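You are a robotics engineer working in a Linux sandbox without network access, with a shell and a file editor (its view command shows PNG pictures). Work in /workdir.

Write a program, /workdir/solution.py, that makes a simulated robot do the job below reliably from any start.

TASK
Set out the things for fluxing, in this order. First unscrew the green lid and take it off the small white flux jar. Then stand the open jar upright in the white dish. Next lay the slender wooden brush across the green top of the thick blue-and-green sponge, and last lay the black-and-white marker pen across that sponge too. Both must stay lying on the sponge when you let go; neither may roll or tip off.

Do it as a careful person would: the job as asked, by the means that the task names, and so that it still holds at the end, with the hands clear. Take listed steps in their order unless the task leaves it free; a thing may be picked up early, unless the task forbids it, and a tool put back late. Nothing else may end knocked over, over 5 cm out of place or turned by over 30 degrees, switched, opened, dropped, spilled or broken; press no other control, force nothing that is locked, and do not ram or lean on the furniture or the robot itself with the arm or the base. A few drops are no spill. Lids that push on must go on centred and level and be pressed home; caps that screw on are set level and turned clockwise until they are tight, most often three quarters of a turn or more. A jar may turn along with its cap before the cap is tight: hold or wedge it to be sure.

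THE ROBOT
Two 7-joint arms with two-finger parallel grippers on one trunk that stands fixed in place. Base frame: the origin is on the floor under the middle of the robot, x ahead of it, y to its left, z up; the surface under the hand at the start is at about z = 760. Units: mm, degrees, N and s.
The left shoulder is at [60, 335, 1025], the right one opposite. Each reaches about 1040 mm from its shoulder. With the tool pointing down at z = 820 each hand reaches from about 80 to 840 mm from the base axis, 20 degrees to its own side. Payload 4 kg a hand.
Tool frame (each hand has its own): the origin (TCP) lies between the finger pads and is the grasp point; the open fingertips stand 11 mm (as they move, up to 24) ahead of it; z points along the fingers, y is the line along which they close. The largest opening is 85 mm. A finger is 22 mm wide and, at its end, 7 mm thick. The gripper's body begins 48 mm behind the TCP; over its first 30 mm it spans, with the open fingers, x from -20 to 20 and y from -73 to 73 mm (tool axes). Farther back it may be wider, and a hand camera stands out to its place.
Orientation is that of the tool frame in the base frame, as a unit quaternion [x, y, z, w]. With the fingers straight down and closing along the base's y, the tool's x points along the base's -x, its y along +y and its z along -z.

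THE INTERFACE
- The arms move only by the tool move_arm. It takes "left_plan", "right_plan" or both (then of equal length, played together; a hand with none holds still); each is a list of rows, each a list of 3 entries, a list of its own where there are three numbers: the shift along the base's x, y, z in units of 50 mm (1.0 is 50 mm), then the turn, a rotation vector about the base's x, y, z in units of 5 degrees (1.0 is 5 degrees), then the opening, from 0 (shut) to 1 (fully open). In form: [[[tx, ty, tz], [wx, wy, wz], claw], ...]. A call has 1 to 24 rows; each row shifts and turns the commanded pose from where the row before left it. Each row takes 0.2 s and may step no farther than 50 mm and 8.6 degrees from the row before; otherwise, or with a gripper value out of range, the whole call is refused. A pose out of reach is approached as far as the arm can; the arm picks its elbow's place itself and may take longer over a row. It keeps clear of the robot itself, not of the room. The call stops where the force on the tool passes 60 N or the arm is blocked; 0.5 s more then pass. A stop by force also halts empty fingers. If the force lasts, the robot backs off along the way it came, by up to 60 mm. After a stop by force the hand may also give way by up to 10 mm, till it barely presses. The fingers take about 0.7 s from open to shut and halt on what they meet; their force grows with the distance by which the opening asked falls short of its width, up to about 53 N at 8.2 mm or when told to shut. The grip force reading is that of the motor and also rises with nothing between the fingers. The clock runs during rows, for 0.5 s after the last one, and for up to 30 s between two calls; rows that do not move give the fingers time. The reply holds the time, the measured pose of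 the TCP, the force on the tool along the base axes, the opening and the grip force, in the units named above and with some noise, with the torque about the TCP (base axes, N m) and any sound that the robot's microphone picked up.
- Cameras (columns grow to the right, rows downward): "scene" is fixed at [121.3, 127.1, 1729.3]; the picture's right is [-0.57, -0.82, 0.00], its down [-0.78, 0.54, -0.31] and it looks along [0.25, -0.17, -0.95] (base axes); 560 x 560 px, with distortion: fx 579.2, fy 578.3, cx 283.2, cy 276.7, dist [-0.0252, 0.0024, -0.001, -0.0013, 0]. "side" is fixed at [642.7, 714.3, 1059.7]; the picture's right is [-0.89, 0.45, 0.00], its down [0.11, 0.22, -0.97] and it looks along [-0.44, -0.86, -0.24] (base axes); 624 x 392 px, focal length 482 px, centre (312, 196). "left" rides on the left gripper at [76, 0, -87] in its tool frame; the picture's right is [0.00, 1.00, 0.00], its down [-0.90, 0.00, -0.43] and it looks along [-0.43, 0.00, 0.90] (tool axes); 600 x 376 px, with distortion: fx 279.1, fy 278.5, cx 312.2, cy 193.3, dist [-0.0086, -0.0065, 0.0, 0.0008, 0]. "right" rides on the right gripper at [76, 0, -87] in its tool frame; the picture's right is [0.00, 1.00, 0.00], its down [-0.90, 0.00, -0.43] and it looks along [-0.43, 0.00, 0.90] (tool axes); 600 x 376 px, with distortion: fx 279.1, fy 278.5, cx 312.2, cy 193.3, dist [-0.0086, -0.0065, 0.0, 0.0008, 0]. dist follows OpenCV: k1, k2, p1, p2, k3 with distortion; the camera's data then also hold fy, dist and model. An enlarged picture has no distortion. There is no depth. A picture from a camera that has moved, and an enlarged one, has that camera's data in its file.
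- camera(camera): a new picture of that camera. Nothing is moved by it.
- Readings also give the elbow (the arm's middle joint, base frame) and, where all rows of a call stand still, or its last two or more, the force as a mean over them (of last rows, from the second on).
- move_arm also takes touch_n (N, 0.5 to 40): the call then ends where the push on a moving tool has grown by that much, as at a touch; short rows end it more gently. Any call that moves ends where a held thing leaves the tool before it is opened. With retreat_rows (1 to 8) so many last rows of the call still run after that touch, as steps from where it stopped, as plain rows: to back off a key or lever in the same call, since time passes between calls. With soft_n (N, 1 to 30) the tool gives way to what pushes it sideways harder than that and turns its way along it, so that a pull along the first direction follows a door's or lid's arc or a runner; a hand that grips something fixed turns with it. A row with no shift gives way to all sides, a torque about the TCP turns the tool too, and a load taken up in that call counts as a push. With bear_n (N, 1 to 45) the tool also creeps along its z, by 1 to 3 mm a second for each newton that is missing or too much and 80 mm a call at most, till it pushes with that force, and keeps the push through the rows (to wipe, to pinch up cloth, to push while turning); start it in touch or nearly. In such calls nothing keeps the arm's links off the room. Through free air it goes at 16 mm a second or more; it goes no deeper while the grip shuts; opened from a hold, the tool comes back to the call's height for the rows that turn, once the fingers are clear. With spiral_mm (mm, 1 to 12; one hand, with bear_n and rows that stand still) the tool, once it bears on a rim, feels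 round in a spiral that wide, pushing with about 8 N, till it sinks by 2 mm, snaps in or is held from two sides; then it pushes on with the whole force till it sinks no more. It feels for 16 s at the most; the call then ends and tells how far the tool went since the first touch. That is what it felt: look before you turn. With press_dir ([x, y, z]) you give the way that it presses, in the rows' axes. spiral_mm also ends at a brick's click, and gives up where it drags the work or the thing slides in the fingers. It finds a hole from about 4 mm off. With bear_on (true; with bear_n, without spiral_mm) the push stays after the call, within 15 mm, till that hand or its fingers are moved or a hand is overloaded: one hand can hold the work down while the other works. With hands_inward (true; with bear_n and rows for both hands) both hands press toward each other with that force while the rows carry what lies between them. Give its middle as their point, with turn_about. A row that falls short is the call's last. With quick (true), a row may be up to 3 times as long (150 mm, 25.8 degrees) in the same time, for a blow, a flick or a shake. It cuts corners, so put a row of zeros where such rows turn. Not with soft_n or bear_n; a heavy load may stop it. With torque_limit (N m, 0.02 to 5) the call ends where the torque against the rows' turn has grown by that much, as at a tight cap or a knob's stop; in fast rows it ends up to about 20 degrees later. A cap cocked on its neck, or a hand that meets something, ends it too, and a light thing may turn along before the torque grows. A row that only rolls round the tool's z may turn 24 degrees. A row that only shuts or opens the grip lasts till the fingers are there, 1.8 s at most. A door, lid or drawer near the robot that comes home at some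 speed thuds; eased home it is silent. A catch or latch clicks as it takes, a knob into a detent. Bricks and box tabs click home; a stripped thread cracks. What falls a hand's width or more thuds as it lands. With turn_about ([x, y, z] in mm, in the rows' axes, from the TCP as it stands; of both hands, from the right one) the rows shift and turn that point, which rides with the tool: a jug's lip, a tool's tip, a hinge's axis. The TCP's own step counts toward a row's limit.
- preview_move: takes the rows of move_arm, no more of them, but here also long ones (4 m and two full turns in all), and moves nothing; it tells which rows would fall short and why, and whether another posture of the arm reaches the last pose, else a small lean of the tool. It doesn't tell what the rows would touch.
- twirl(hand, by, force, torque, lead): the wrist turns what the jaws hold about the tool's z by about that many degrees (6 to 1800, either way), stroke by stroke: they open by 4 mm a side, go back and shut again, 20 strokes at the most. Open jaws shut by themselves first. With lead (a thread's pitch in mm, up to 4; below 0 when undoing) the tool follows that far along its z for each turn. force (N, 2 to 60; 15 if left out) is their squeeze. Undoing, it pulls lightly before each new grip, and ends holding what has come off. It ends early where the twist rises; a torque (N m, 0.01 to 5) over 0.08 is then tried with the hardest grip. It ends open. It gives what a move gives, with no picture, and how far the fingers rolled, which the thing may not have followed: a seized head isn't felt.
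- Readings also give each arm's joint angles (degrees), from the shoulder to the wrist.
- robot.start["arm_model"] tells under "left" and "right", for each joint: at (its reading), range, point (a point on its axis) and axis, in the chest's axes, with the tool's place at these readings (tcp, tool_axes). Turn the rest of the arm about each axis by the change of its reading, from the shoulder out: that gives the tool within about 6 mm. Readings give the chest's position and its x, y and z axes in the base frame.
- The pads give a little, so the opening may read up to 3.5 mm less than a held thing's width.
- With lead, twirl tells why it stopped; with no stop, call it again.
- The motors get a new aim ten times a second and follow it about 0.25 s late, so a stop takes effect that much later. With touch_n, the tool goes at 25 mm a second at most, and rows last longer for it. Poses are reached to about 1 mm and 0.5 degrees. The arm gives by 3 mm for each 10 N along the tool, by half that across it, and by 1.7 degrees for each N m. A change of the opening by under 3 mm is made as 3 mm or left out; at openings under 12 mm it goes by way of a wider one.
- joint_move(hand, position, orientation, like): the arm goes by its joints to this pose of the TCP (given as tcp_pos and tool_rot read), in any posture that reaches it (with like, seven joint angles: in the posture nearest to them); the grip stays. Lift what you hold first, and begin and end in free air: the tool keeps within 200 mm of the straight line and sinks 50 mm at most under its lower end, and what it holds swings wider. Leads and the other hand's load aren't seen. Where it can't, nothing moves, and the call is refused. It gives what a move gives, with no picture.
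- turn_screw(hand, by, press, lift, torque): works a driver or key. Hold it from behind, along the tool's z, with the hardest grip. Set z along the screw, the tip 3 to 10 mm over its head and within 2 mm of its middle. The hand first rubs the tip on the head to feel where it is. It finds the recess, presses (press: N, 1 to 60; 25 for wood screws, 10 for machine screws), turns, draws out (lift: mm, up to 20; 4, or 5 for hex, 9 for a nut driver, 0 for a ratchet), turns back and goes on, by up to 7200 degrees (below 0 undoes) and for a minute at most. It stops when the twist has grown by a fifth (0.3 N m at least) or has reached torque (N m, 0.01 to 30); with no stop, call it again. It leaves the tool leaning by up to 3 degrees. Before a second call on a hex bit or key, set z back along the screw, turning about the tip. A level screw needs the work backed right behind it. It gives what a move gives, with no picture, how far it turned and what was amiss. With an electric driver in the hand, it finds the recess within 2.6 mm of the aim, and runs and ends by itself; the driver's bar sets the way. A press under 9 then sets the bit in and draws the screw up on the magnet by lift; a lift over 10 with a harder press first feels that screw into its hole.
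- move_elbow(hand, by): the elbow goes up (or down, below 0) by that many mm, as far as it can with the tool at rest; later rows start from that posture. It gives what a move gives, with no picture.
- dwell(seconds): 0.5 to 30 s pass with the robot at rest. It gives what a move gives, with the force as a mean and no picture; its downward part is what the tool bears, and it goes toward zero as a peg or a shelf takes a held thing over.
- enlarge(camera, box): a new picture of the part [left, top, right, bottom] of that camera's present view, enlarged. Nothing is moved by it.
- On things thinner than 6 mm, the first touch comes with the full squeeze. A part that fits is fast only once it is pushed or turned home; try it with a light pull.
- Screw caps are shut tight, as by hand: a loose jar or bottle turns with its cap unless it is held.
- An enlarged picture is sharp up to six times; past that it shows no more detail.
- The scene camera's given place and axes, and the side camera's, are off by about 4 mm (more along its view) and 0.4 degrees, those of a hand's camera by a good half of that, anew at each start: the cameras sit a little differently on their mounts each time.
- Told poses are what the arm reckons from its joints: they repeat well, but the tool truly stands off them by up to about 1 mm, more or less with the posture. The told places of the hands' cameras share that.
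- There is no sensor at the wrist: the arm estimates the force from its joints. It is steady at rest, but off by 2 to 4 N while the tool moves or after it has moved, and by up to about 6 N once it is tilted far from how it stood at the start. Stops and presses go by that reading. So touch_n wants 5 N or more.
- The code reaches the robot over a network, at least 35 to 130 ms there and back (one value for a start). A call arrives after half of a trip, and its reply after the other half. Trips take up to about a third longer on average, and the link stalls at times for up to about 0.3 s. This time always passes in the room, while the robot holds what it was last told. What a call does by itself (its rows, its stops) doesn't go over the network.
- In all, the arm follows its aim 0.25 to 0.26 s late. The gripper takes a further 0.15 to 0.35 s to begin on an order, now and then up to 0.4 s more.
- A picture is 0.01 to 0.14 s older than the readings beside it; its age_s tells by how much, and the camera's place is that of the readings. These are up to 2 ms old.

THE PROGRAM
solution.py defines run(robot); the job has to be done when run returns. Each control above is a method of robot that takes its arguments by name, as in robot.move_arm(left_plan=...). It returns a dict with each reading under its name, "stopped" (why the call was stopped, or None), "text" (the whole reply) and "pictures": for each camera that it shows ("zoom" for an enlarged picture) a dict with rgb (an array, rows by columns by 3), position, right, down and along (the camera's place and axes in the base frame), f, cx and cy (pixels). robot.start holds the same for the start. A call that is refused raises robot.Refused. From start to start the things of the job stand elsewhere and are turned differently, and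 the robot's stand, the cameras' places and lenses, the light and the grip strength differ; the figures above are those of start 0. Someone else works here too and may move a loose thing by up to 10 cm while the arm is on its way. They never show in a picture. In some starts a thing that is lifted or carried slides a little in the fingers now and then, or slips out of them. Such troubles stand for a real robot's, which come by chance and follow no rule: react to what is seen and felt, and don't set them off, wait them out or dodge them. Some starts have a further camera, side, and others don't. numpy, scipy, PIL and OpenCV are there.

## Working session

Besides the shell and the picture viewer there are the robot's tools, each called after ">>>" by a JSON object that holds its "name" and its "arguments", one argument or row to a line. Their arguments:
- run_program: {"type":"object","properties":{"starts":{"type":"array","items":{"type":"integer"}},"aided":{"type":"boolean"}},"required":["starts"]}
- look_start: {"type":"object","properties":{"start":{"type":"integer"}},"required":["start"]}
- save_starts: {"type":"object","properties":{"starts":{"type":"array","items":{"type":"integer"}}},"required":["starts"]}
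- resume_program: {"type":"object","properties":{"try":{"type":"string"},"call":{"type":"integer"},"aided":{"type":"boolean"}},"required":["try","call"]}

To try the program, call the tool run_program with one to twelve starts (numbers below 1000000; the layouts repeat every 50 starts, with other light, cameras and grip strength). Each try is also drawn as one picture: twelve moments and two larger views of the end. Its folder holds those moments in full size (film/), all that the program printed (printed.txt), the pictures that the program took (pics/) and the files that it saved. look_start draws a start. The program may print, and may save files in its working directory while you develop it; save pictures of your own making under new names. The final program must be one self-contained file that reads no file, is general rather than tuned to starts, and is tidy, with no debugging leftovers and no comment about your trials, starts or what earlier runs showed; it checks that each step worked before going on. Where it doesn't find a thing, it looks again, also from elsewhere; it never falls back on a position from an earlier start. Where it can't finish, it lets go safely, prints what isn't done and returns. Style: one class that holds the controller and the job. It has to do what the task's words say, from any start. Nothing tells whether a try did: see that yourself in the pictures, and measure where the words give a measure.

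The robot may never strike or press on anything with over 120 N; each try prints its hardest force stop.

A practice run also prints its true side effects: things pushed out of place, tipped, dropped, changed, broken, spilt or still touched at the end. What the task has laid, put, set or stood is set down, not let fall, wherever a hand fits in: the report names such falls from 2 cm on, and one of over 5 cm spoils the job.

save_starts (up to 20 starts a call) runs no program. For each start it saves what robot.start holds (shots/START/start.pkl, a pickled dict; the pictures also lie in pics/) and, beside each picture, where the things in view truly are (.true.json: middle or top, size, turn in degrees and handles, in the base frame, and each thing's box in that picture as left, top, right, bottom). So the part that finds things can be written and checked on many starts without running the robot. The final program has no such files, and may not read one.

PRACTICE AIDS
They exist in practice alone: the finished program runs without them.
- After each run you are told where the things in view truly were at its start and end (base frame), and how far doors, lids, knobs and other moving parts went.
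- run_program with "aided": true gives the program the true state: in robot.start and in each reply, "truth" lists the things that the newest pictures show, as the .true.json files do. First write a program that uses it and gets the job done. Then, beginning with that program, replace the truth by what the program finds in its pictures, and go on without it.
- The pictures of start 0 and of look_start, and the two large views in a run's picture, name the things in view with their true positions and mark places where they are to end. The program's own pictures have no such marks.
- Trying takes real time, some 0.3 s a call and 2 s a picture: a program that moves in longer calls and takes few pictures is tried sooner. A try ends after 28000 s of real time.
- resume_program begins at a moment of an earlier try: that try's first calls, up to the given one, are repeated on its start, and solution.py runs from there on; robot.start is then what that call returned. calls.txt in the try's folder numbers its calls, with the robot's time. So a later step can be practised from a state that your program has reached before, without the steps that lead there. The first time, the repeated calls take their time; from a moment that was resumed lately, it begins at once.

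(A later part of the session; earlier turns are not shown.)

```bash
cd /workdir; ls; ls dev; cat dev/p0_head.py; cat dev/p2_vision.py
```

```text
dev
pics
runs
shots
solution.py
start0
tab.py
R.pkl
base.py
data.py
e1.py
e2.py
e3.py
e4.py
e5.py
mont.py
p0_head.py
p2_vision.py
t1.py
"""Open the flux jar, stand it in the dish, and lay the brush and the marker across the sponge.

Lengths are in mm and angles in degrees, in the robot's base frame. A hand's orientation is
given as a heading (the side on which its camera rides) and a pitch (90 points straight down).
A thing's pose is [x, y, z, yaw, tilt], where z is the level that it rests on.
"""
from types import SimpleNamespace

import cv2
import numpy as np
from scipy.ndimage import map_coordinates
from scipy.optimize import minimize
from scipy.spatial.transform import Rotation

BENCH = 760.0
SPONGE_TOP = BENCH + 32.0

# The part by which each thing is recognised: its colour, and its shape as a stack of rounded
# rectangles (height, half length, half width, corner radius) centred `at` along the thing.
THINGS = {
    "shut jar": dict(colour="green", at=0.0, stack=[(29, 23.5, 23.5, 23.5), (46, 23.5, 23.5, 23.5)]),
    "open jar": dict(colour="white", at=0.0, stack=[(4, 28, 28, 28), (13, 28, 28, 28), (43, 21, 21, 21)]),
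    "lid": dict(colour="green", at=0.0, stack=[(0, 23.5, 23.5, 23.5), (12, 23.5, 23.5, 23.5)]),
    "dish": dict(colour="white", at=0.0, stack=[(1, 71, 48.5, 7), (20, 75, 52.5, 8)]),
    "sponge": dict(colour="green", at=0.0, stack=[(24, 45, 30, 6), (32, 45, 30, 6)]),
    "brush": dict(colour="wood", at=0.0, stack=[(1, 75, 3.2, 1), (12, 75, 3.2, 1)]),
    "marker": dict(colour="white", at=-20.5, stack=[(3, 39, 5.8, 1), (9, 39, 8.3, 1), (15, 39, 5.8, 1)]),
}
CELL = 2.5
GRID = np.stack(np.meshgrid(np.arange(130.0, 850.0, CELL), np.arange(-720.0, 620.0, CELL), indexing="ij"), -1)


class FluxingJob:
    """Controller, vision and job."""

    # ------------------------------------------------------------------ vision

    @staticmethod
    def read_colours(picture):
        """Turns a picture into maps (0 to 1) of the colours that matter, judged against the bench mat."""
        image = cv2.GaussianBlur(picture["rgb"].astype(np.float32), (0, 0), 0.7) + 1.0
        r, g, b = np.moveaxis(image, 2, 0)
        mat = (g > 1.5 * r) & (g < 1.35 * b) & (b < 1.2 * g) & (g > 30)
        level = np.median(g[mat]) if mat.sum() > 500 else np.median(g)
        if mat.sum() > 500:
            b = b * np.median(g[mat] / b[mat]) / 1.105

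        def ramp(value, low, high):
            return np.clip((value - low) / (high - low), 0.0, 1.0)

        cool, yellow = (g - r) / (g + 0.1 * level), (g - b) / (g + 0.1 * level)
        green = ramp(yellow - 0.2 * cool, 0.02, 0.13) * ramp(cool, 0.06, 0.16)
        maps = dict(
            green=green,
            bench=ramp(cool, 0.15, 0.32) * ramp(yellow, -0.15, -0.03) * (1.0 - green),
            white=ramp(np.minimum(r, b) / level, 0.85, 1.6) * ramp(cool, 0.28, 0.16),
            wood=ramp((r - b) / level, -0.05, 0.6) * ramp(yellow, 0.12, 0.26),
            black=ramp(cool, 0.32, 0.15) * ramp(np.maximum(r, g) / level, 1.1, 0.6))
        return SimpleNamespace(picture=picture, maps=maps, sums={k: m.cumsum(1, float) for k, m in maps.items()})

    @staticmethod
    def project(view, points):
        """Pixels of points in the base frame."""
        p = view.picture
        rays = points - p["position"]
        depth = np.maximum(rays @ p["along"], 1.0)
        x, y = np.clip(rays @ p["right"] / depth, -1.5, 1.5), np.clip(rays @ p["down"] / depth, -1.5, 1.5)
        k1, k2, p1, p2, k3 = p.get("dist", np.zeros(5))
        r2 = x * x + y * y
        scale = 1.0 + r2 * (k1 + r2 * (k2 + r2 * k3))
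        x, y = (x * scale + 2 * p1 * x * y + p2 * (r2 + 2 * x * x),
                y * scale + 2 * p2 * x * y + p1 * (r2 + 2 * y * y))
        return np.stack([p["cx"] - 0.5 + p["f"] * x, p["cy"] - 0.5 + p.get("fy", p["f"]) * y], -1)

    def plan_view(self, view, colour, height):
        """A colour map as it falls on GRID in a level plane."""
        pixels = self.project(view, np.dstack([GRID, np.full(GRID.shape[:2], height)]))
        return cv2.remap(view.maps[colour].astype(np.float32), pixels.astype(np.float32), None, cv2.INTER_LINEAR)

    @staticmethod
    def solid(stack, at=0.0, aside=0.0, grow=0.0):
        """Corner points of a stack of rounded rectangles, in the thing's own axes."""
        angles = np.radians(np.arange(7.5, 360.0, 15.0))
        ring = np.column_stack([np.cos(angles), np.sin(angles)])
        return np.vstack([np.column_stack([np.sign(ring) * [length - radius, width - radius] + [at, aside]
                                           + ring * (radius + grow), np.full(len(ring), height)])
                          for height, length, width, radius in stack])

    @staticmethod
    def placed(points, pose):
        """Points of a thing in the base frame."""
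        yaw, tilt = np.radians(pose[3:5])
        along = np.array([np.cos(yaw) * np.cos(tilt), np.sin(yaw) * np.cos(tilt), np.sin(tilt)])
        across = np.array([-np.sin(yaw), np.cos(yaw), 0.0])
        up = np.array([-np.cos(yaw) * np.sin(tilt), -np.sin(yaw) * np.sin(tilt), np.cos(tilt)])
        return pose[:3] + points @ np.array([along, across, up])

    def tally(self, view, points, pose, *colours):
        """Area of a solid's silhouette and the amount of each colour in it, summed along its outline."""
        pixels = self.project(view, self.placed(points, pose))
        hull = pixels[cv2.convexHull(pixels.astype(np.float32), returnPoints=False)[:, 0]]
        edges = np.roll(hull, -1, 0) - hull
        pieces = np.ceil(np.linalg.norm(edges, axis=1) / 1.5 + 1e-9).astype(int)
        steps = np.repeat(edges / pieces[:, None], pieces, 0)
        u, v = (hull[0] + steps.cumsum(0) - steps / 2).T
        rise = steps[:, 1] * np.sign(u @ steps[:, 1])
        seen = rise * ((v > -0.5) & (v < view.picture["rgb"].shape[0] - 0.5))
        return np.array([max(u @ rise, 1e-6)] + [
            map_coordinates(view.sums[c], [v, u - 0.5], order=1, mode="nearest") @ seen for c in colours])

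    def share(self, view, points, pose, colour):
        area, amount = self.tally(view, points, pose, colour)
        return amount / area

    def fit(self, view, name, guess, moves=None):
        """Shifts a thing's silhouette from a guess onto its colour; `moves` spans the poses allowed."""
        thing = THINGS[name]
        points = self.solid(thing["stack"], thing["at"])
        if moves is None:
            moves = np.eye(5)[[0, 1] if self.is_round(name) else [0, 1, 3]]

        def misfit(shift):
            area, own, bench = self.tally(view, points, guess + shift @ moves, thing["colour"], "bench")
            return 0.3 * area + 0.7 * bench - 1.3 * own

        shift = np.zeros(len(moves))
        for reach in (4.0, 1.0):
            simplex = np.vstack([shift, shift + reach * np.eye(len(moves))])
            shift = minimize(misfit, shift, method="Nelder-Mead",
                             options=dict(initial_simplex=simplex, xatol=0.1, fatol=np.inf, maxfev=150)).x
        return self.judge(view, name, guess + shift @ moves)

    def judge(self, view, name, pose):
        """How well a thing shows at a pose: its colour should fill its outline and end there."""
        thing = THINGS[name]
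        inner, edge, outer = (self.tally(view, self.solid(thing["stack"], thing["at"], grow=grow), pose,
                                         thing["colour"], "bench") for grow in (0.0, 3.0, 10.0))
        cover, bare = inner[1:] / inner[0]
        spill, clear = (outer - edge)[1:] / max(outer[0] - edge[0], 1e-6)
        return SimpleNamespace(pose=pose, score=cover - spill - 0.5 * bare, bare=bare, clear=clear)

    @staticmethod
    def is_round(name):
        _, length, width, _ = THINGS[name]["stack"][-1]
        return length == width

    def dark_end_first(self, view, name, pose):
        """Turns the pose of the marker or brush so that its yaw points to the cap or the bristles."""
        middle = self.placed(np.array([THINGS[name]["at"], 0.0, 0.0]), pose)
        other = np.array([*(2 * middle - pose[:3]), pose[3] + 180.0, -pose[4]])
        if name == "marker":
            patches = [(1.0, 46, 0, 6), (-0.5, 46, 19, 5), (-0.5, 46, -19, 5)]
        else:
            patches = [(1.0, 55, 9, 5), (1.0, 55, -9, 5), (-1.0, 55, 25, 5), (-1.0, 55, -25, 5)]

        def darkness(candidate):
            return sum(weight * self.share(view, self.solid([(9, 16, half, 1)], at, aside), candidate, "black")
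                       for weight, at, aside, half in patches)

        return max((pose, other), key=darkness)

    def search(self, view, name, level=BENCH):
        """The likeliest places of a thing anywhere in a view, the best first."""
        thing = THINGS[name]
        height, length, width, radius = max(thing["stack"], key=lambda layer: (layer[2], layer[0]))
        plan = self.plan_view(view, thing["colour"], level + height)
        span = np.arange(-36, 37) * CELL
        offsets = np.stack(np.meshgrid(span, span, indexing="ij"), -1)
        yaws = [0.0] if self.is_round(name) else np.arange(0.0, 180.0, 6.0)
        responses = []
        for yaw in yaws:
            local = np.abs(np.dstack([offsets @ self.unit(yaw)[:2], offsets @ self.unit(yaw + 90)[:2]]))
            corner = local - [length - radius, width - radius]
            outside = np.linalg.norm(np.maximum(corner, 0), axis=2) - radius
            body, ring = outside < 1.5, (outside > 6) & (outside < 14)
            kernel = (body / body.sum() - ring / ring.sum()).astype(np.float32)
            responses.append(cv2.filter2D(plan, -1, kernel, borderType=cv2.BORDER_CONSTANT))
        response, turn = np.max(responses, 0), np.argmax(responses, 0)
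        found = []
        while len(found) < 4 and response.max() > 0.2:
            cell = np.unravel_index(response.argmax(), response.shape)
            yaw = yaws[turn[cell]]
            guess = np.array([*(GRID[cell] - thing["at"] * self.unit(yaw)[:2]), level, yaw, 0.0])
            found.append(self.identify(view, name, guess))
            response[np.linalg.norm(GRID - GRID[cell], axis=2) < 45] = 0
        return sorted(found, key=lambda sight: -sight.score)

    def identify(self, view, name, guess):
        """Fits a thing near a guess and finds which way round it lies."""
        sight = self.fit(view, name, guess)
        if name in ("marker", "brush"):
            sight.pose = self.dark_end_first(view, name, sight.pose)
        return sight

    @staticmethod
    def unit(heading):
        return np.array([np.cos(np.radians(heading)), np.sin(np.radians(heading)), 0.0])
```

```bash
cd /workdir; cat dev/base.py; cat dev/t1.py; cat dev/data.py; cat dev/e4.py; ls runs
```

```text
import numpy as np, cv2, time, pickle
from scipy.spatial.transform import Rotation as Rot
from PIL import Image
def down(yaw):
    return Rot.from_euler('z',yaw,degrees=True)*Rot.from_quat([0,1,0,0])
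def aim(yaw,pitch):
    # tool z points along heading yaw, pitch below horizontal, camera on top
    y,p=np.radians([yaw,pitch])
    z=np.array([np.cos(y)*np.cos(p),np.sin(y)*np.cos(p),-np.sin(p)])
    x=np.array([np.cos(y)*np.sin(p),np.sin(y)*np.sin(p),np.cos(p)])
    return Rot.from_matrix(np.column_stack([x,np.cross(z,x),z]))
class B:
    def __init__(s,robot):
        s.r=robot; s.last=robot.start; s.claw={h:min(1,s.last[h+'_grip_width']/85) for h in('left','right')}; s.truth={}
        s.note(robot.start)
    def note(s,rep):
        if 'left_tcp_pos' in rep: s.last=rep
        t=rep.get('truth')
        if t:
            if isinstance(t,dict): t=t.get('things',t)
            try:
                for k in t: s.truth[k['name']]=k
            except Exception as e: print('truth?',str(t)[:300])
        return rep
    def pos(s,h): return np.array(s.last[h+'_tcp_pos'],float)
    def rot(s,h): return Rot.from_quat(s.last[h+'_tool_rot'])
    def rows(s,h,p=None,R=None,step=40,turn=8,claw=None):
        d=np.zeros(3) if p is None else np.array(p,float)-s.pos(h)
        w=np.zeros(3) if R is None else (R*s.rot(h).inv()).as_rotvec(degrees=True)
        n=int(max(1,np.ceil(np.linalg.norm(d)/step),np.ceil(np.linalg.norm(w)/turn)))
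        if claw is not None: s.claw[h]=claw
        return [[(d/n/50).tolist(),(w/n/5).tolist(),s.claw[h]] for _ in range(n)]
    def play(s,h,rows,**kw):
        for i in range(0,len(rows),24):
            rep=s.note(s.r.move_arm(**{h+'_plan':rows[i:i+24]},**kw))
            if rep['stopped']: print('STOP',rep['stopped']); break
        return rep
    def go(s,h,p=None,R=None,step=40,turn=8,claw=None,**kw):
        rep=s.play(h,s.rows(h,p,R,step,turn,claw),**kw)
        s.show(h,p)
        return rep
    def show(s,h,p=None):
        l=s.last
        if not QUIET: print(h,'t',l['t'],'want',None if p is None else np.round(p,1),'at',l[h+'_tcp_pos'],'F',l[h+'_ft_force'],'M',l[h+'_moment'],'w',l[h+'_grip_width'],'g',l[h+'_grasp_force'],'J',l[h+'_joint angles'])
    def grip(s,h,claw):
        return s.go(h,claw=claw)
    def zoom(s,cam,p,r,name):
        pic=s.note(s.r.camera(camera=cam))['pictures'][cam]
        d=np.array(p)-pic['position']; z=d@pic['along']
        u=pic['cx']+pic['f']*(d@pic['right'])/z; v=pic['cy']+pic['f']*(d@pic['down'])/z; q=pic['f']*r/z
        H,W=pic['rgb'].shape[:2]
        box=[int(max(0,u-q)),int(max(0,v-q)),int(min(W,u+q)),int(min(H,v+q))]
        rep=s.r.enlarge(camera=cam,box=box); z=rep['pictures']['zoom']
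        print(name,box,{k:(v.shape if k=='rgb' else v) for k,v in z.items()})
        Image.fromarray(z['rgb']).save(name+'.png')
        return z
import sys,time; sys.path.insert(0,'/workdir/dev')
from data import *
exec(open('/workdir/dev/p0_head.py').read()+open('/workdir/dev/p2_vision.py').read())
J=FluxingJob()
N={'shut jar':'flux jar','dish':'weighing dish','sponge':'bench sponge','brush':'flux brush','marker':'marker pen'}
def true(T,n):
    t=T[N[n]]; c=np.array(t['centre'][:2],float); yaw=t.get('yaw',0)
    if n=='sponge':
        k=np.array(t['corners'])[:,:2]; e=max([k[1]-k[0],k[2]-k[1]],key=np.linalg.norm); yaw=np.degrees(np.arctan2(e[1],e[0]))
    if n=='brush': c=c+5.8*J.unit(yaw-90)[:2]
    return c,yaw
if __name__=='__main__':
    D=list(shots())
    for s in(1,2): D+=pickle.load(open(f'/workdir/runs/007_start{s}/data.pkl','rb'))
    R={n:[] for n in N}; t0=time.time()
    for i,d in enumerate(D):
        v=J.read_colours(d['pic'])
        for n in N:
            c,yaw=true(d['truth'],n)
            for f in J.search(v,n):
                e=f.pose[:2]-c; m=360 if n in('brush','marker') else 180
                R[n].append((i,d['tag'],d['cam'],e,(f.pose[3]-yaw+m/2)%m-m/2,f.score,f.clear,f.pose))
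    print('time per view',(time.time()-t0)/len(D))
    pickle.dump(R,open('/workdir/dev/R.pkl','wb'))
    np.set_printoptions(precision=2,suppress=True,linewidth=200)
    for n in N:
        good=[r for r in R[n] if np.linalg.norm(r[3])<(45 if n=='marker' else 25)]; bad=sorted([r for r in R[n] if np.linalg.norm(r[3])>=(45 if n=='marker' else 25)],key=lambda r:-r[5])
        print(n,len(good),'score',np.percentile([r[5] for r in good],[0,10,25,50,100]),'clear',np.percentile([r[6] for r in good],[0,10,50]))
        for cam in('scene','hand'):
            g=[r for r in good if (r[2]=='scene')==(cam=='scene') and r[5]>0.55]
            E=np.array([r[3] for r in g]); print('   ',cam,len(g),'mean',E.mean(0),'sd',E.std(0),'max',abs(E).max(0),'yaw',np.percentile([abs(r[4]) for r in g],[50,90,100]))
        print('    false',[(r[1],r[2],r[3].round().tolist(),round(float(r[5]),2),round(float(r[6]),2)) for r in bad[:6]])
import pickle, json, glob, numpy as np
def shots(rng=range(20),cams=('scene','left','right')):
    for s in rng:
        st=pickle.load(open(f'/workdir/shots/{s}/start.pkl','rb')); T={}
        for f in glob.glob(f'/workdir/shots/{s}/pics/*.true.json'):
            for t in json.load(open(f))['things']: T.setdefault(t['name'],t)
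        j=T['flux jar']['centre']
        T.setdefault('flux jar lid',{'centre':[j[0],j[1],800],'yaw':90}); T.setdefault('weighing dish',{'centre':[j[0]+120,j[1],770],'yaw':90})
        for c in cams:
            yield dict(tag=f's{s}',cam=c,pic=st['pictures'][c],truth=T,read=st)
def proj(p,X):
    d=np.array(X,float)-p['position']; z=d@p['along']; x=d@p['right']/z; y=d@p['down']/z
    k=p.get('dist',[0]*5); r=x*x+y*y; g=1+k[0]*r+k[1]*r*r
    return p['cx']+p['f']*x*g,p['cy']+p.get('fy',p['f'])*y*g
def run(robot):
    b=B(robot)
    jar=np.array([400,200,0.]); hd=-80
    u=np.array([np.cos(np.radians(hd)),np.sin(np.radians(hd)),0])
    p=jar-11*u+[0,0,779.5]
    b.go('left',p+[0,0,120],aim(hd,23),claw=67/85)
    b.go('left',p+[0,0,15],aim(hd,23),step=15)
    b.go('left',p-[0,0,6],aim(hd,23),step=2,touch_n=6)
    b.go('left',[p[0],p[1],b.pos('left')[2]+2.5])
    b.grip('left',0)
    def pose(sw,z=798.):
        R=aim(hd+180+sw,67)
        return jar+[0,0,z]-R.apply([0,0,21.3]),R
    q,R=pose(-32)
    b.go('right',[400,-50,1000],down(-60))
    b.go('right',q+[0,0,100]+R.apply([0,0,-60]),R,claw=54/85)
    b.go('right',q+R.apply([0,0,-40]),R)
    robot.camera(camera='right')
    b.go('right',q,R,step=5,touch_n=8)
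    robot.camera(camera='right')
    b.zoom('side',[400,200,850],130,'z_a')
    def swing(deg,n,**kw):
        c=jar+[0,0,798]-b.pos('right')
        return b.play('right',[[[0,0,0],[0,0,deg/n/5],b.claw['right']]]*n,turn_about=c.tolist(),**kw)
    for k in range(14):
        b.grip('right',0)
        for j in range(8 if k==0 else 1):
            swing(8 if k==0 else 64,4 if k==0 else 10); b.show('right'); b.show('left')
        z=b.pos('right')[2]
        b.note(robot.camera(camera='right')); print(k,[(b.truth[n]['centre'],b.truth[n]['yaw'],b.truth[n]['tilt']) for n in('flux jar lid','flux jar')])
        if k>=2:
            rep=b.go('right',b.pos('right')+[0,0,4],step=1); b.show('left')
            b.note(robot.camera(camera='right')); print('pulled',[(b.truth[n]['centre'],b.truth[n]['yaw'],b.truth[n]['tilt']) for n in('flux jar lid','flux jar')])
            if b.truth['flux jar'] ['centre'][2]<=781 and b.truth['flux jar lid']['centre'][2]>=805 : break
            b.go('right',b.pos('right')-[0,0,4],step=2)
        b.grip('right',54/85)
        swing(-64,9); b.go('right',q,R)
    b.go('right',b.pos('right')+[0,0,30],step=3,touch_n=8); b.show('left')
    b.zoom('side',[400,200,810],60,'z_b'); robot.camera(camera='left'); robot.camera(camera='right')
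002_start0
003_start0
004_start0
005_start0
007_start1
007_start2
```

```bash
cd /workdir; cat runs/005_start0/printed.txt | cut -c1-260 | head -80; cat runs/005_start0/calls.txt | head -30; cat shots/0/pics/*scene*.true.json | head -c 3000
```

```text
left t 3.6 want [398.1 210.8 899.5] at [398.7, 211.2, 900.0] F [1.5, -0.4, 2.0] M [0.25, 0.0, -0.43] w 67.2 g 0.1 J [-50.0, 47.7, -28.4, 128.2, -59.1, 51.6, 162.0]
left t 5.8 want [398.1 210.8 794.5] at [398.2, 211.1, 793.6] F [1.2, -1.7, 1.1] M [0.14, -0.14, -0.33] w 67.2 g 0.0 J [-58.6, 72.5, -39.1, 124.8, -47.4, 30.3, 162.4]
left t 8.5 want [398.1 210.8 773.5] at [397.7, 211.3, 776.5] F [0.5, -0.2, 6.2] M [0.04, -0.06, -0.18] w 67.7 g 0.7 J [-61.9, 78.3, -43.2, 123.7, -36.8, 25.4, 154.2]
left t 9.3 want [398.1 210.8 779. ] at [397.7, 211.3, 776.6] F [0.3, -0.9, 1.9] M [0.09, -0.03, -0.16] w 67.2 g 0.5 J [-61.8, 78.2, -43.2, 123.8, -36.8, 25.2, 154.1]
left t 11.0 want None at [397.6, 211.2, 777.8] F [-0.2, -1.3, 5.3] M [0.28, 0.03, -0.36] w 54.8 g 51.5 J [-61.5, 77.9, -43.0, 123.4, -36.6, 26.0, 153.8]
right t 13.3 want [ 400  -50 1000] at [400.2, -49.2, 999.6] F [-0.6, -0.9, -0.5] M [-0.05, 0.0, -0.05] w 85.2 g 0.1 J [6.2, 28.9, -51.6, 88.8, 23.2, 73.6, 58.9]
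right t 15.5 want [388.1 170.5 972.8] at [388.8, 170.1, 973.5] F [-1.4, -1.4, 1.9] M [-0.03, -0.1, -0.1] w 54.5 g 0.1 J [31.8, 32.7, -35.1, 87.0, 20.9, 43.6, -3.0]
right t 16.7 want [391.  177.8 854.4] at [390.1, 178.9, 854.9] F [-0.3, -0.5, 1.2] M [-0.15, -0.01, -0.01] w 54.5 g 0.0 J [37.7, 41.4, -26.4, 94.5, 27.2, 26.6, -9.2]
right t 19.1 want [396.9 192.3 817.6] at [397.8, 191.9, 817.2] F [0.4, -0.3, 2.6] M [-0.23, 0.18, 0.12] w 54.5 g 0.1 J [40.7, 45.9, -22.8, 92.8, 29.0, 23.3, -10.6]
z_a [194, 143, 402, 351] {'position': array([ 642.7,  714.3, 1059.7]), 'right': array([-0.8913,  0.4533,  0.    ]), 'down': array([ 0.1104,  0.2172, -0.9699]), 'along': array([-0.4397, -0.8645, -0.2436]), 'f': 908.7, 'cx': 338.4, 'cy': 99.9, 'age_s': 0.097, 'r
right t 21.4 want None at [396.9, 191.9, 817.3] F [-2.2, 2.3, 1.1] M [-0.22, 0.1, 0.11] w 46.8 g 52.3 J [40.4, 45.9, -23.1, 93.0, 29.0, 23.1, -10.3]
right t 22.7 want None at [399.0, 191.4, 817.6] F [-3.0, 2.6, 1.1] M [-0.26, -0.06, -0.76] w 46.8 g 52.5 J [35.7, 47.6, -28.6, 91.7, 29.8, 25.1, -2.4]
left t 22.7 want None at [398.9, 210.2, 777.9] F [2.7, -3.5, 4.5] M [0.18, -0.04, 0.32] w 54.8 g 51.9 J [-62.4, 78.7, -43.9, 124.3, -37.4, 24.1, 154.3]
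right t 24.1 want None at [400.2, 191.4, 817.6] F [-3.0, 1.9, 1.7] M [-0.37, -0.15, -0.5] w 46.8 g 52.1 J [30.6, 50.4, -35.2, 89.6, 30.8, 28.5, 8.2]
left t 24.1 want None at [398.9, 210.4, 777.8] F [2.7, -3.7, 4.9] M [0.18, -0.08, 0.2] w 54.8 g 52.1 J [-62.1, 78.5, -43.7, 124.0, -37.2, 24.7, 154.2]
right t 25.5 want None at [401.3, 191.6, 817.8] F [-1.2, 1.7, -1.0] M [-0.18, -0.02, -0.26] w 46.8 g 52.5 J [26.7, 53.3, -40.9, 87.0, 31.6, 32.7, 18.4]
left t 25.5 want None at [398.8, 210.5, 777.8] F [2.9, -3.4, 5.4] M [0.18, -0.12, -0.03] w 54.8 g 51.6 J [-61.8, 78.3, -43.4, 123.7, -36.9, 25.3, 154.0]
right t 26.8 want None at [402.3, 191.5, 817.7] F [-1.4, -0.3, 0.9] M [0.01, 0.07, 0.0] w 46.8 g 51.5 J [23.8, 56.4, -45.9, 83.8, 32.1, 37.7, 28.2]
left t 26.8 want None at [398.6, 210.5, 777.8] F [2.3, -2.8, 5.4] M [0.23, -0.09, -0.19] w 54.8 g 52.1 J [-61.5, 78.0, -43.2, 123.4, -36.7, 25.8, 153.8]
right t 28.2 want None at [403.2, 191.8, 818.1] F [-2.4, 0.3, 5.1] M [-0.28, -0.18, -0.14] w 46.8 g 52.8 J [22.2, 59.4, -49.8, 80.2, 32.4, 42.9, 37.4]
left t 28.2 want None at [398.6, 210.5, 777.8] F [2.2, -2.7, 5.2] M [0.21, -0.09, -0.21] w 54.8 g 52.2 J [-61.5, 78.0, -43.2, 123.4, -36.6, 25.8, 153.8]
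right t 29.6 want None at [404.2, 192.3, 818.0] F [-2.4, -1.2, 1.9] M [-0.13, 0.09, -0.11] w 46.8 g 52.2 J [21.5, 62.2, -52.9, 76.0, 32.7, 48.6, 46.3]
left t 29.6 want None at [398.6, 210.6, 777.8] F [2.4, -2.2, 5.3] M [0.17, -0.05, -0.26] w 54.8 g 51.5 J [-61.5, 78.1, -43.2, 123.4, -36.6, 25.9, 153.8]
right t 31.0 want None at [405.4, 192.9, 818.2] F [-4.6, -0.2, 4.2] M [-0.41, -0.31, -0.1] w 46.8 g 52.7 J [21.3, 65.3, -56.5, 71.4, 34.0, 55.0, 54.5]
left t 31.0 want None at [398.6, 210.7, 777.8] F [2.3, -2.2, 5.5] M [0.2, -0.08, -0.25] w 54.8 g 51.3 J [-61.5, 78.1, -43.2, 123.4, -36.6, 26.0, 153.8]
right t 32.5 want None at [406.3, 193.8, 818.1] F [-1.8, -0.2, 3.3] M [-0.34, 0.02, 0.0] w 46.8 g 52.1 J [22.0, 67.7, -58.6, 66.5, 34.3, 61.0, 63.6]
left t 32.5 want None at [398.4, 210.7, 777.8] F [2.7, -2.2, 4.7] M [0.08, -0.06, -0.25] w 54.8 g 51.7 J [-61.5, 78.0, -43.2, 123.4, -36.6, 25.9, 153.8]
0 [([401.0, 200.0, 801.0], 154.0, 0), ([401.0, 200.0, 781.0], 90.0, 0)]
right t 34.2 want None at [406.5, 193.6, 817.1] F [-0.1, 0.9, -1.3] M [-0.23, 0.02, 0.06] w 53.6 g 0.0 J [22.0, 67.8, -58.6, 66.6, 34.3, 60.8, 63.6]
right t 37.3 want [396.9 192.3 817.6] at [397.3, 192.8, 817.3] F [1.8, 0.0, -0.9] M [0.04, 0.23, 0.14] w 53.6 g 0.0 J [40.1, 46.0, -23.4, 92.9, 28.6, 23.0, -10.0]
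right t 39.0 want None at [397.0, 192.5, 817.7] F [1.8, -1.2, -0.8] M [-0.04, -0.01, 0.03] w 47.2 g 53.0 J [40.5, 45.9, -23.0, 93.0, 28.7, 23.0, -10.3]
right t 41.5 want None at [405.0, 193.6, 818.6] F [-1.0, -3.0, 0.9] M [0.07, -0.01, -0.19] w 47.2 g 52.2 J [22.2, 67.9, -58.9, 66.2, 34.5, 61.5, 63.3]
left t 41.5 want None at [397.2, 210.6, 777.7] F [0.1, -0.8, 4.6] M [0.03, 0.01, -0.38] w 54.8 g 52.1 J [-61.6, 78.1, -43.1, 123.5, -36.5, 25.9, 153.9]
1 [([399.0, 200.0, 802.0], -142.0, 0), ([399.0, 200.0, 781.0], 90.0, 0)]
right t 42.8 want None at [404.9, 193.7, 817.3] F [0.4, -0.6, 1.0] M [-0.24, 0.2, -0.01] w 54.0 g 0.0 J [22.2, 67.9, -58.8, 66.3, 34.5, 61.4, 63.2]
right t 46.0 want [396.9 192.3 817.6] at [396.4, 191.4, 816.3] F [1.0, 0.2, 0.0] M [-0.19, 0.25, -0.04] w 54.0 g 0.0 J [39.3, 46.4, -25.0, 92.9, 31.3, 23.8, -11.9]
right t 47.6 want None at [396.4, 191.6, 817.4] F [-0.1, -1.8, -0.6] M [0.16, 0.0, -0.1] w 46.8 g 52.5 J [39.3, 46.2, -24.7, 93.4, 31.5, 23.0, -12.1]
right t 50.3 want None at [405.8, 192.7, 818.0] F [-3.4, 1.9, 3.5] M [-0.25, -0.29, -0.15] w 46.8 g 51.9 J [21.7, 68.3, -59.6, 66.3, 34.9, 61.6, 63.7]
left t 50.3 want None at [397.6, 210.2, 777.8] F [1.5, -2.2, 4.8] M [0.02, 0.06, -0.39] w 54.8 g 52.3 J [-61.5, 78.0, -43.1, 123.4, -36.6, 25.9, 153.7]
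2 [([400.0, 199.0, 803.0], -79.0, 0), ([400.0, 199.0, 781.0], 90.0, 0)]
right t 51.8 want [405.8 192.7 822. ] at [406.0, 192.5, 818.5] F [-0.6, 1.9, -3.7] M [-0.24, -0.15, -0.06] w 46.8 g 52.2 J [21.7, 68.2, -59.5, 66.3, 34.8, 61.6, 63.5]
left t 51.8 want None at [397.9, 209.9, 778.2] F [2.1, -2.0, 5.8] M [-0.07, 0.04, -0.51] w 54.8 g 51.7 J [-61.4, 78.0, -43.2, 123.4, -36.5, 26.0, 153.7]
pulled [([400.0, 199.0, 803.0], -79.0, 0), ([400.0, 199.0, 782.0], 90.0, 0)]
right t 52.8 want [406.  192.5 814.5] at [406.2, 193.4, 817.8] F [-2.9, -0.3, 0.1] M [-0.1, -0.17, -0.06] w 46.8 g 52.1 J [21.9, 68.3, -59.4, 66.1, 34.8, 61.7, 63.7]
right t 54.0 want None at [406.2, 193.5, 816.8] F [-0.7, -0.9, 0.6] M [-0.06, -0.15, -0.15] w 53.6 g 0.2 J [21.8, 68.3, -59.4, 66.1, 34.8, 61.6, 63.7]
right t 57.3 want [396.9 192.3 817.6] at [397.2, 193.2, 818.4] F [1.9, -1.0, 1.1] M [-0.13, 0.39, 0.13] w 53.6 g 0.1 J [39.2, 46.3, -25.3, 93.1, 33.0, 23.5, -13.8]
right t 58.9 want None at [397.3, 193.0, 817.7] F [1.7, -0.2, 0.8] M [-0.26, 0.35, 0.11] w 47.2 g 52.1 J [39.3, 46.3, -25.2, 93.1, 33.1, 23.4, -13.9]
right t 61.5 want None at [404.8, 193.9, 818.3] F [0.1, -1.3, 1.7] M [-0.02, 0.16, -0.01] w 47.2 g 52.2 J [21.7, 68.4, -60.1, 66.6, 35.8, 61.5, 62.6]
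left t 61.5 want None at [397.5, 210.5, 777.8] F [0.3, -1.3, 4.0] M [-0.16, -0.09, -0.37] w 54.8 g 52.3 J [-61.6, 78.1, -43.1, 123.5, -36.5, 25.9, 153.8]
3 [([400.0, 199.0, 803.0], -14.0, 0), ([400.0, 199.0, 781.0], 90.0, 0)]
right t 63.0 want [404.8 193.9 822.3] at [404.6, 193.6, 818.9] F [0.5, -0.3, -5.9] M [-0.05, 0.04, -0.03] w 47.2 g 52.7 J [21.8, 68.3, -60.1, 66.5, 35.7, 61.6, 62.5]
left t 63.0 want None at [397.4, 210.1, 778.3] F [0.1, -1.0, 5.6] M [-0.14, -0.1, -0.39] w 54.8 g 51.7 J [-61.6, 78.1, -43.2, 123.4, -36.5, 26.1, 153.8]
pulled [([400.0, 199.0, 804.0], -14.0, 0), ([400.0, 199.0, 782.0], 90.0, 0)]
right t 64.0 want [404.6 193.6 814.9] at [405.1, 194.3, 818.5] F [-1.2, -0.1, 0.8] M [-0.34, -0.06, 0.04] w 47.2 g 52.4 J [21.8, 68.4, -60.1, 66.4, 35.7, 61.6, 62.7]
right t 65.3 want None at [405.2, 194.4, 817.4] F [-1.4, 2.2, -0.5] M [-0.43, 0.01, 0.1] w 54.0 g 0.1 J [21.8, 68.5, -60.0, 66.5, 35.7, 61.5, 62.7]
right t 68.4 want [396.9 192.3 817.6] at [396.2, 192.6, 817.9] F [1.7, 0.4, -1.8] M [-0.15, 0.19, 0.15] w 54.0 g 0.0 J [38.9, 46.5, -25.9, 92.9, 33.2, 24.0, -13.8]
right t 70.3 want None at [397.1, 192.6, 818.4] F [0.3, -1.2, 3.2] M [-0.27, -0.09, 0.13] w 46.8 g 52.5 J [38.8, 46.3, -25.6, 93.4, 33.4, 23.1, -14.0]
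right t 72.9 want None at [405.0, 193.7, 818.9] F [0.9, -1.3, 4.8] M [-0.12, -0.06, -0.09] w 46.8 g 52.7 J [21.1, 69.1, -61.7, 66.6, 37.1, 61.9, 62.0]
left t 72.9 want None at [397.7, 210.8, 777.8] F [0.8, -0.8, 5.8] M [0.07, 0.01, -0.5] w 54.8 g 50.9 J [-61.5, 78.0, -43.1, 123.4, -36.4, 26.0, 153.8]
4 [([400.0, 199.0, 804.0], 49.0, 0), ([400.0, 200.0, 781.0], 90.0, 0)]
right t 74.3 want [405.  193.7 822.9] at [404.7, 193.4, 821.6] F [-0.1, 0.3, -0.4] M [-0.23, 0.08, -0.05] w 46.8 g 52.0 J [21.2, 68.8, -61.7, 66.4, 36.9, 62.3, 61.9]
left t 74.3 want None at [397.7, 210.8, 777.8] F [1.1, -1.0, 5.7] M [0.07, 0.0, -0.51] w 54.8 g 51.8 J [-61.5, 78.0, -43.1, 123.4, -36.4, 26.0, 153.8]
pulled [([400.0, 200.0, 807.0], 49.0, 0), ([400.0, 200.0, 781.0], 90.0, 0)]
right t 77.0 want [404.7 193.4 851.6] at [404.8, 194.1, 851.6] F [-1.4, -0.4, -1.5] M [0.07, -0.16, -0.12] w 46.8 g 52.2 J [21.4, 66.5, -62.6, 65.0, 35.3, 65.2, 61.9]
left t 77.0 want None at [397.7, 210.8, 777.8] F [1.1, -1.1, 5.7] M [0.09, 0.01, -0.5] w 54.8 g 51.2 J [-61.5, 78.0, -43.1, 123.4, -36.4, 26.0, 153.7]
z_b [251, 230, 346, 324] {'position': array([ 642.7,  714.3, 1059.7]), 'right': array([-0.8913,  0.4533,  0.    ]), 'down': array([ 0.1104,  0.2172, -0.9699]), 'along': array([-0.4397, -0.8645, -0.2436]), 'f': 2010.7, 'cx': 368.3, 'cy': -141.8, 'age_s': 0.077,
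1 3.6 s move_arm
2 5.8 s move_arm
3 8.5 s move_arm
4 9.3 s move_arm
5 11.0 s move_arm
6 13.3 s move_arm
7 15.5 s move_arm
8 16.7 s move_arm
9 16.7 s camera
10 19.1 s move_arm
11 19.2 s camera
12 19.3 s camera
13 19.3 s enlarge
14 21.4 s move_arm
15 22.7 s move_arm
16 24.1 s move_arm
17 25.5 s move_arm
18 26.8 s move_arm
19 28.2 s move_arm
20 29.6 s move_arm
21 31.0 s move_arm
22 32.5 s move_arm
23 32.6 s camera
24 34.2 s move_arm
25 36.5 s move_arm
26 37.3 s move_arm
27 39.0 s move_arm
28 41.5 s move_arm
29 41.6 s camera
30 42.8 s move_arm
{"time_s": 0.0, "things": [{"name": "flux jar", "centre": [400.0, 200.0, 781.0], "size": [56.0, 56.0, 43.0], "yaw": 90.0, "tilt": 0, "foot_top_z": [760.0, 803.0], "box": [135, 327, 169, 360]}, {"name": "white weighing dish", "top": [520.0, 200.0, 762.0], "size": [136.0, 90.0], "yaw": 90.0}, {"name": "flux brush", "centre": [509.0, 0.0, 766.0], "size": [150.0, 12.0, 18.0], "yaw": 90.0, "tilt": 90, "foot_top_z": [760.0, 772.0], "box": [180, 205, 253, 258]}, {"name": "bench sponge", "centre": [352.0, -337.0, 776.0], "corners": [[300.0, -325.0, 789.0], [361.0, -390.0, 763.0], [405.0, -349.0, 763.0], [344.0, -284.0, 777.0]], "top_z": 792.0, "box": [400, 170, 446, 228]}, {"name": "marker pen", "centre": [476.0, -182.0, 769.0], "size": [135.0, 20.0, 18.0], "yaw": 109.0, "tilt": 0, "foot_top_z": [760.0, 778.0], "box": [287, 164, 339, 223]}, {"name": "flux jar lid", "centre": [400.0, 200.0, 800.0], "size": [47.0, 47.0, 12.0], "yaw": 90.0, "tilt": 0, "foot_top_z": [794.0, 806.0], "box": [132, 324, 163, 354]}, {"name": "weighing dish", "centre": [520.0, 200.0, 770.0], "size": [150.0, 105.0, 20.0], "yaw": 90.0, "tilt": 0, "foot_top_z": [760.0, 780.0], "box": [64, 241, 168, 332]}, {"name": "inspection stamp", "centre": [675.0, -170.0, 788.0], "size":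 [42.0, 24.0, 56.0], "yaw": 100.0, "tilt": 0, "foot_top_z": [760.0, 816.0], "box": [236, 99, 259, 129]}, {"name": "clean filter cassette", "centre": [725.0, -300.0, 766.0], "size": [124.0, 12.0, 160.0], "yaw": 90.0, "tilt": 90, "foot_top_z": [760.0, 772.0], "box": [241, 25, 338, 114]}, {"name": "potentiometer shaft", "centre": [717.0, 133.0, 780.0], "handles": [[717.0, 133.0, 781.0]], "moves": "turns", "axis": [0.2, -0.05, -0.98], "pivot": [718.0, 133.0, 778.0], "now": 150.0, "shut_open": [0.0, 300.0]}, {"name": "potentiometer shaft", "centre": [722.0, 148.0, 780.0], "handles": [[722.0, 148.0, 781.0]], "moves": "turns", "axis": [0.19, -0.08, -0.98], "pivot": [722.0, 148.0, 778.0], "now": 150.0, "shut_open": [0.0, 300.0]}, {"name": "potentiometer shaft", "centre": [733.0, 160.0, 780.0], "handles": [[733.0, 160.0, 781.0]], "moves": "turns", "axis": [0.18, -0.1, -0.98], "pivot": [733.0, 160.0, 778.0], "now": 150.0, "shut_open": [0.0, 300.0]}, {"name": "wired potentiometer", "centre": [721.0, 132.0, 769.0], "size": [14.0, 14.0, 17.0], "yaw": 165.0, "tilt": 78, "foot_top_z": [760.0, 777.0]}, {"name": "wired potentiometer", "centre": [725.0, 147.0, 769.0], "size": [14.0, 14.0, 17.0], "yaw": 158.0, "tilt": 78, "foot_top_z": [760.0, 777.0]}, {"name": "wired potentiometer", "centre": [736.0, 158.0, 769.0], "size": [14.0, 14.0, 17.0], "yaw": 151.0, "tilt": 78, "foot_top_z": [760.0, 777.0]}, {"name": "potentiometer shaft", "centre": [748.0, 170.0, 780.0], "handles": [[748.0, 170.0, 781.0]], "moves": "turns", "axis": [0.17, -0.13, -0.98], "pivot": [749.0, 170.0, 778.0], "now": 150.0, "shut_open": [0.0, 300.0]}]}
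```

View /workdir/runs/005_start0/film.png

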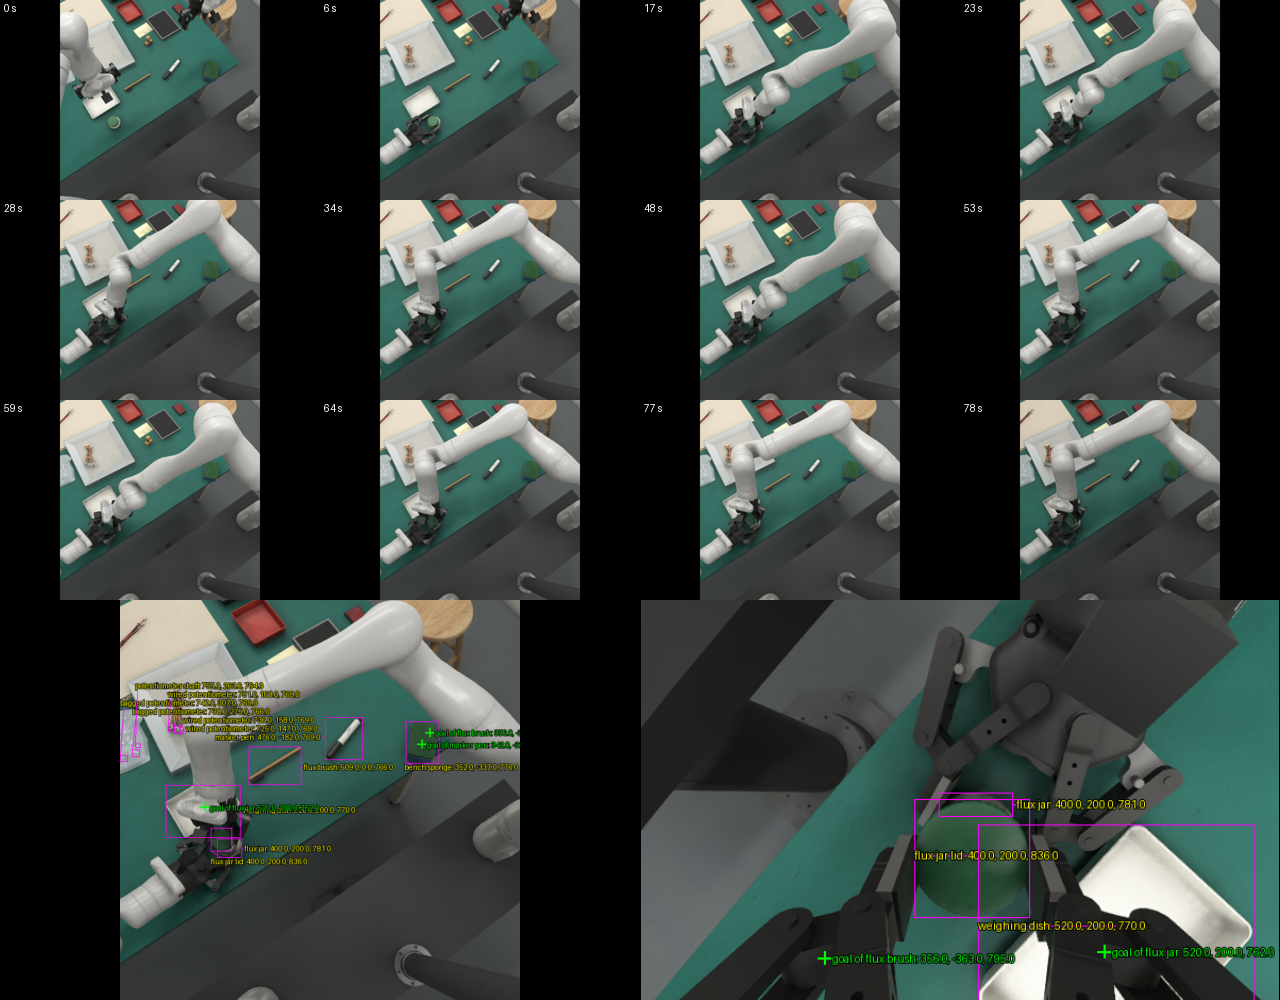

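```bash
cd /workdir; cat tab.py; python3 tab.py
```

```text
import pickle, json, glob, sys
names=['flux jar','flux jar lid','weighing dish','flux brush','marker pen','bench sponge']
for s in range(int(sys.argv[1]),int(sys.argv[2])):
    st=pickle.load(open(f'shots/{s}/start.pkl','rb'))
    T={}
    for f in glob.glob(f'shots/{s}/pics/*.true.json'):
        for t in json.load(open(f))['things']: T.setdefault(t['name'],t)
    print('---',s,list(st['pictures']),st['left_tcp_pos'],st['right_tcp_pos'],st['chest position'], st['pictures']['scene']['position'])
    for n in names:
        t=T.get(n)
        if t: print('  ',n,{k:v for k,v in t.items() if k not in('name','box')})
        else: print('  ',n,None)
    print('   others:',[(n,t.get('centre')) for n,t in T.items() if n not in names and 'potent' not in n and n!='white weighing dish'])Traceback (most recent call last):
  File "/workdir/tab.py", line 3, in <module>
    for s in range(int(sys.argv[1]),int(sys.argv[2])):
                       ~~~~~~~~^^^
IndexError: list index out of range
```

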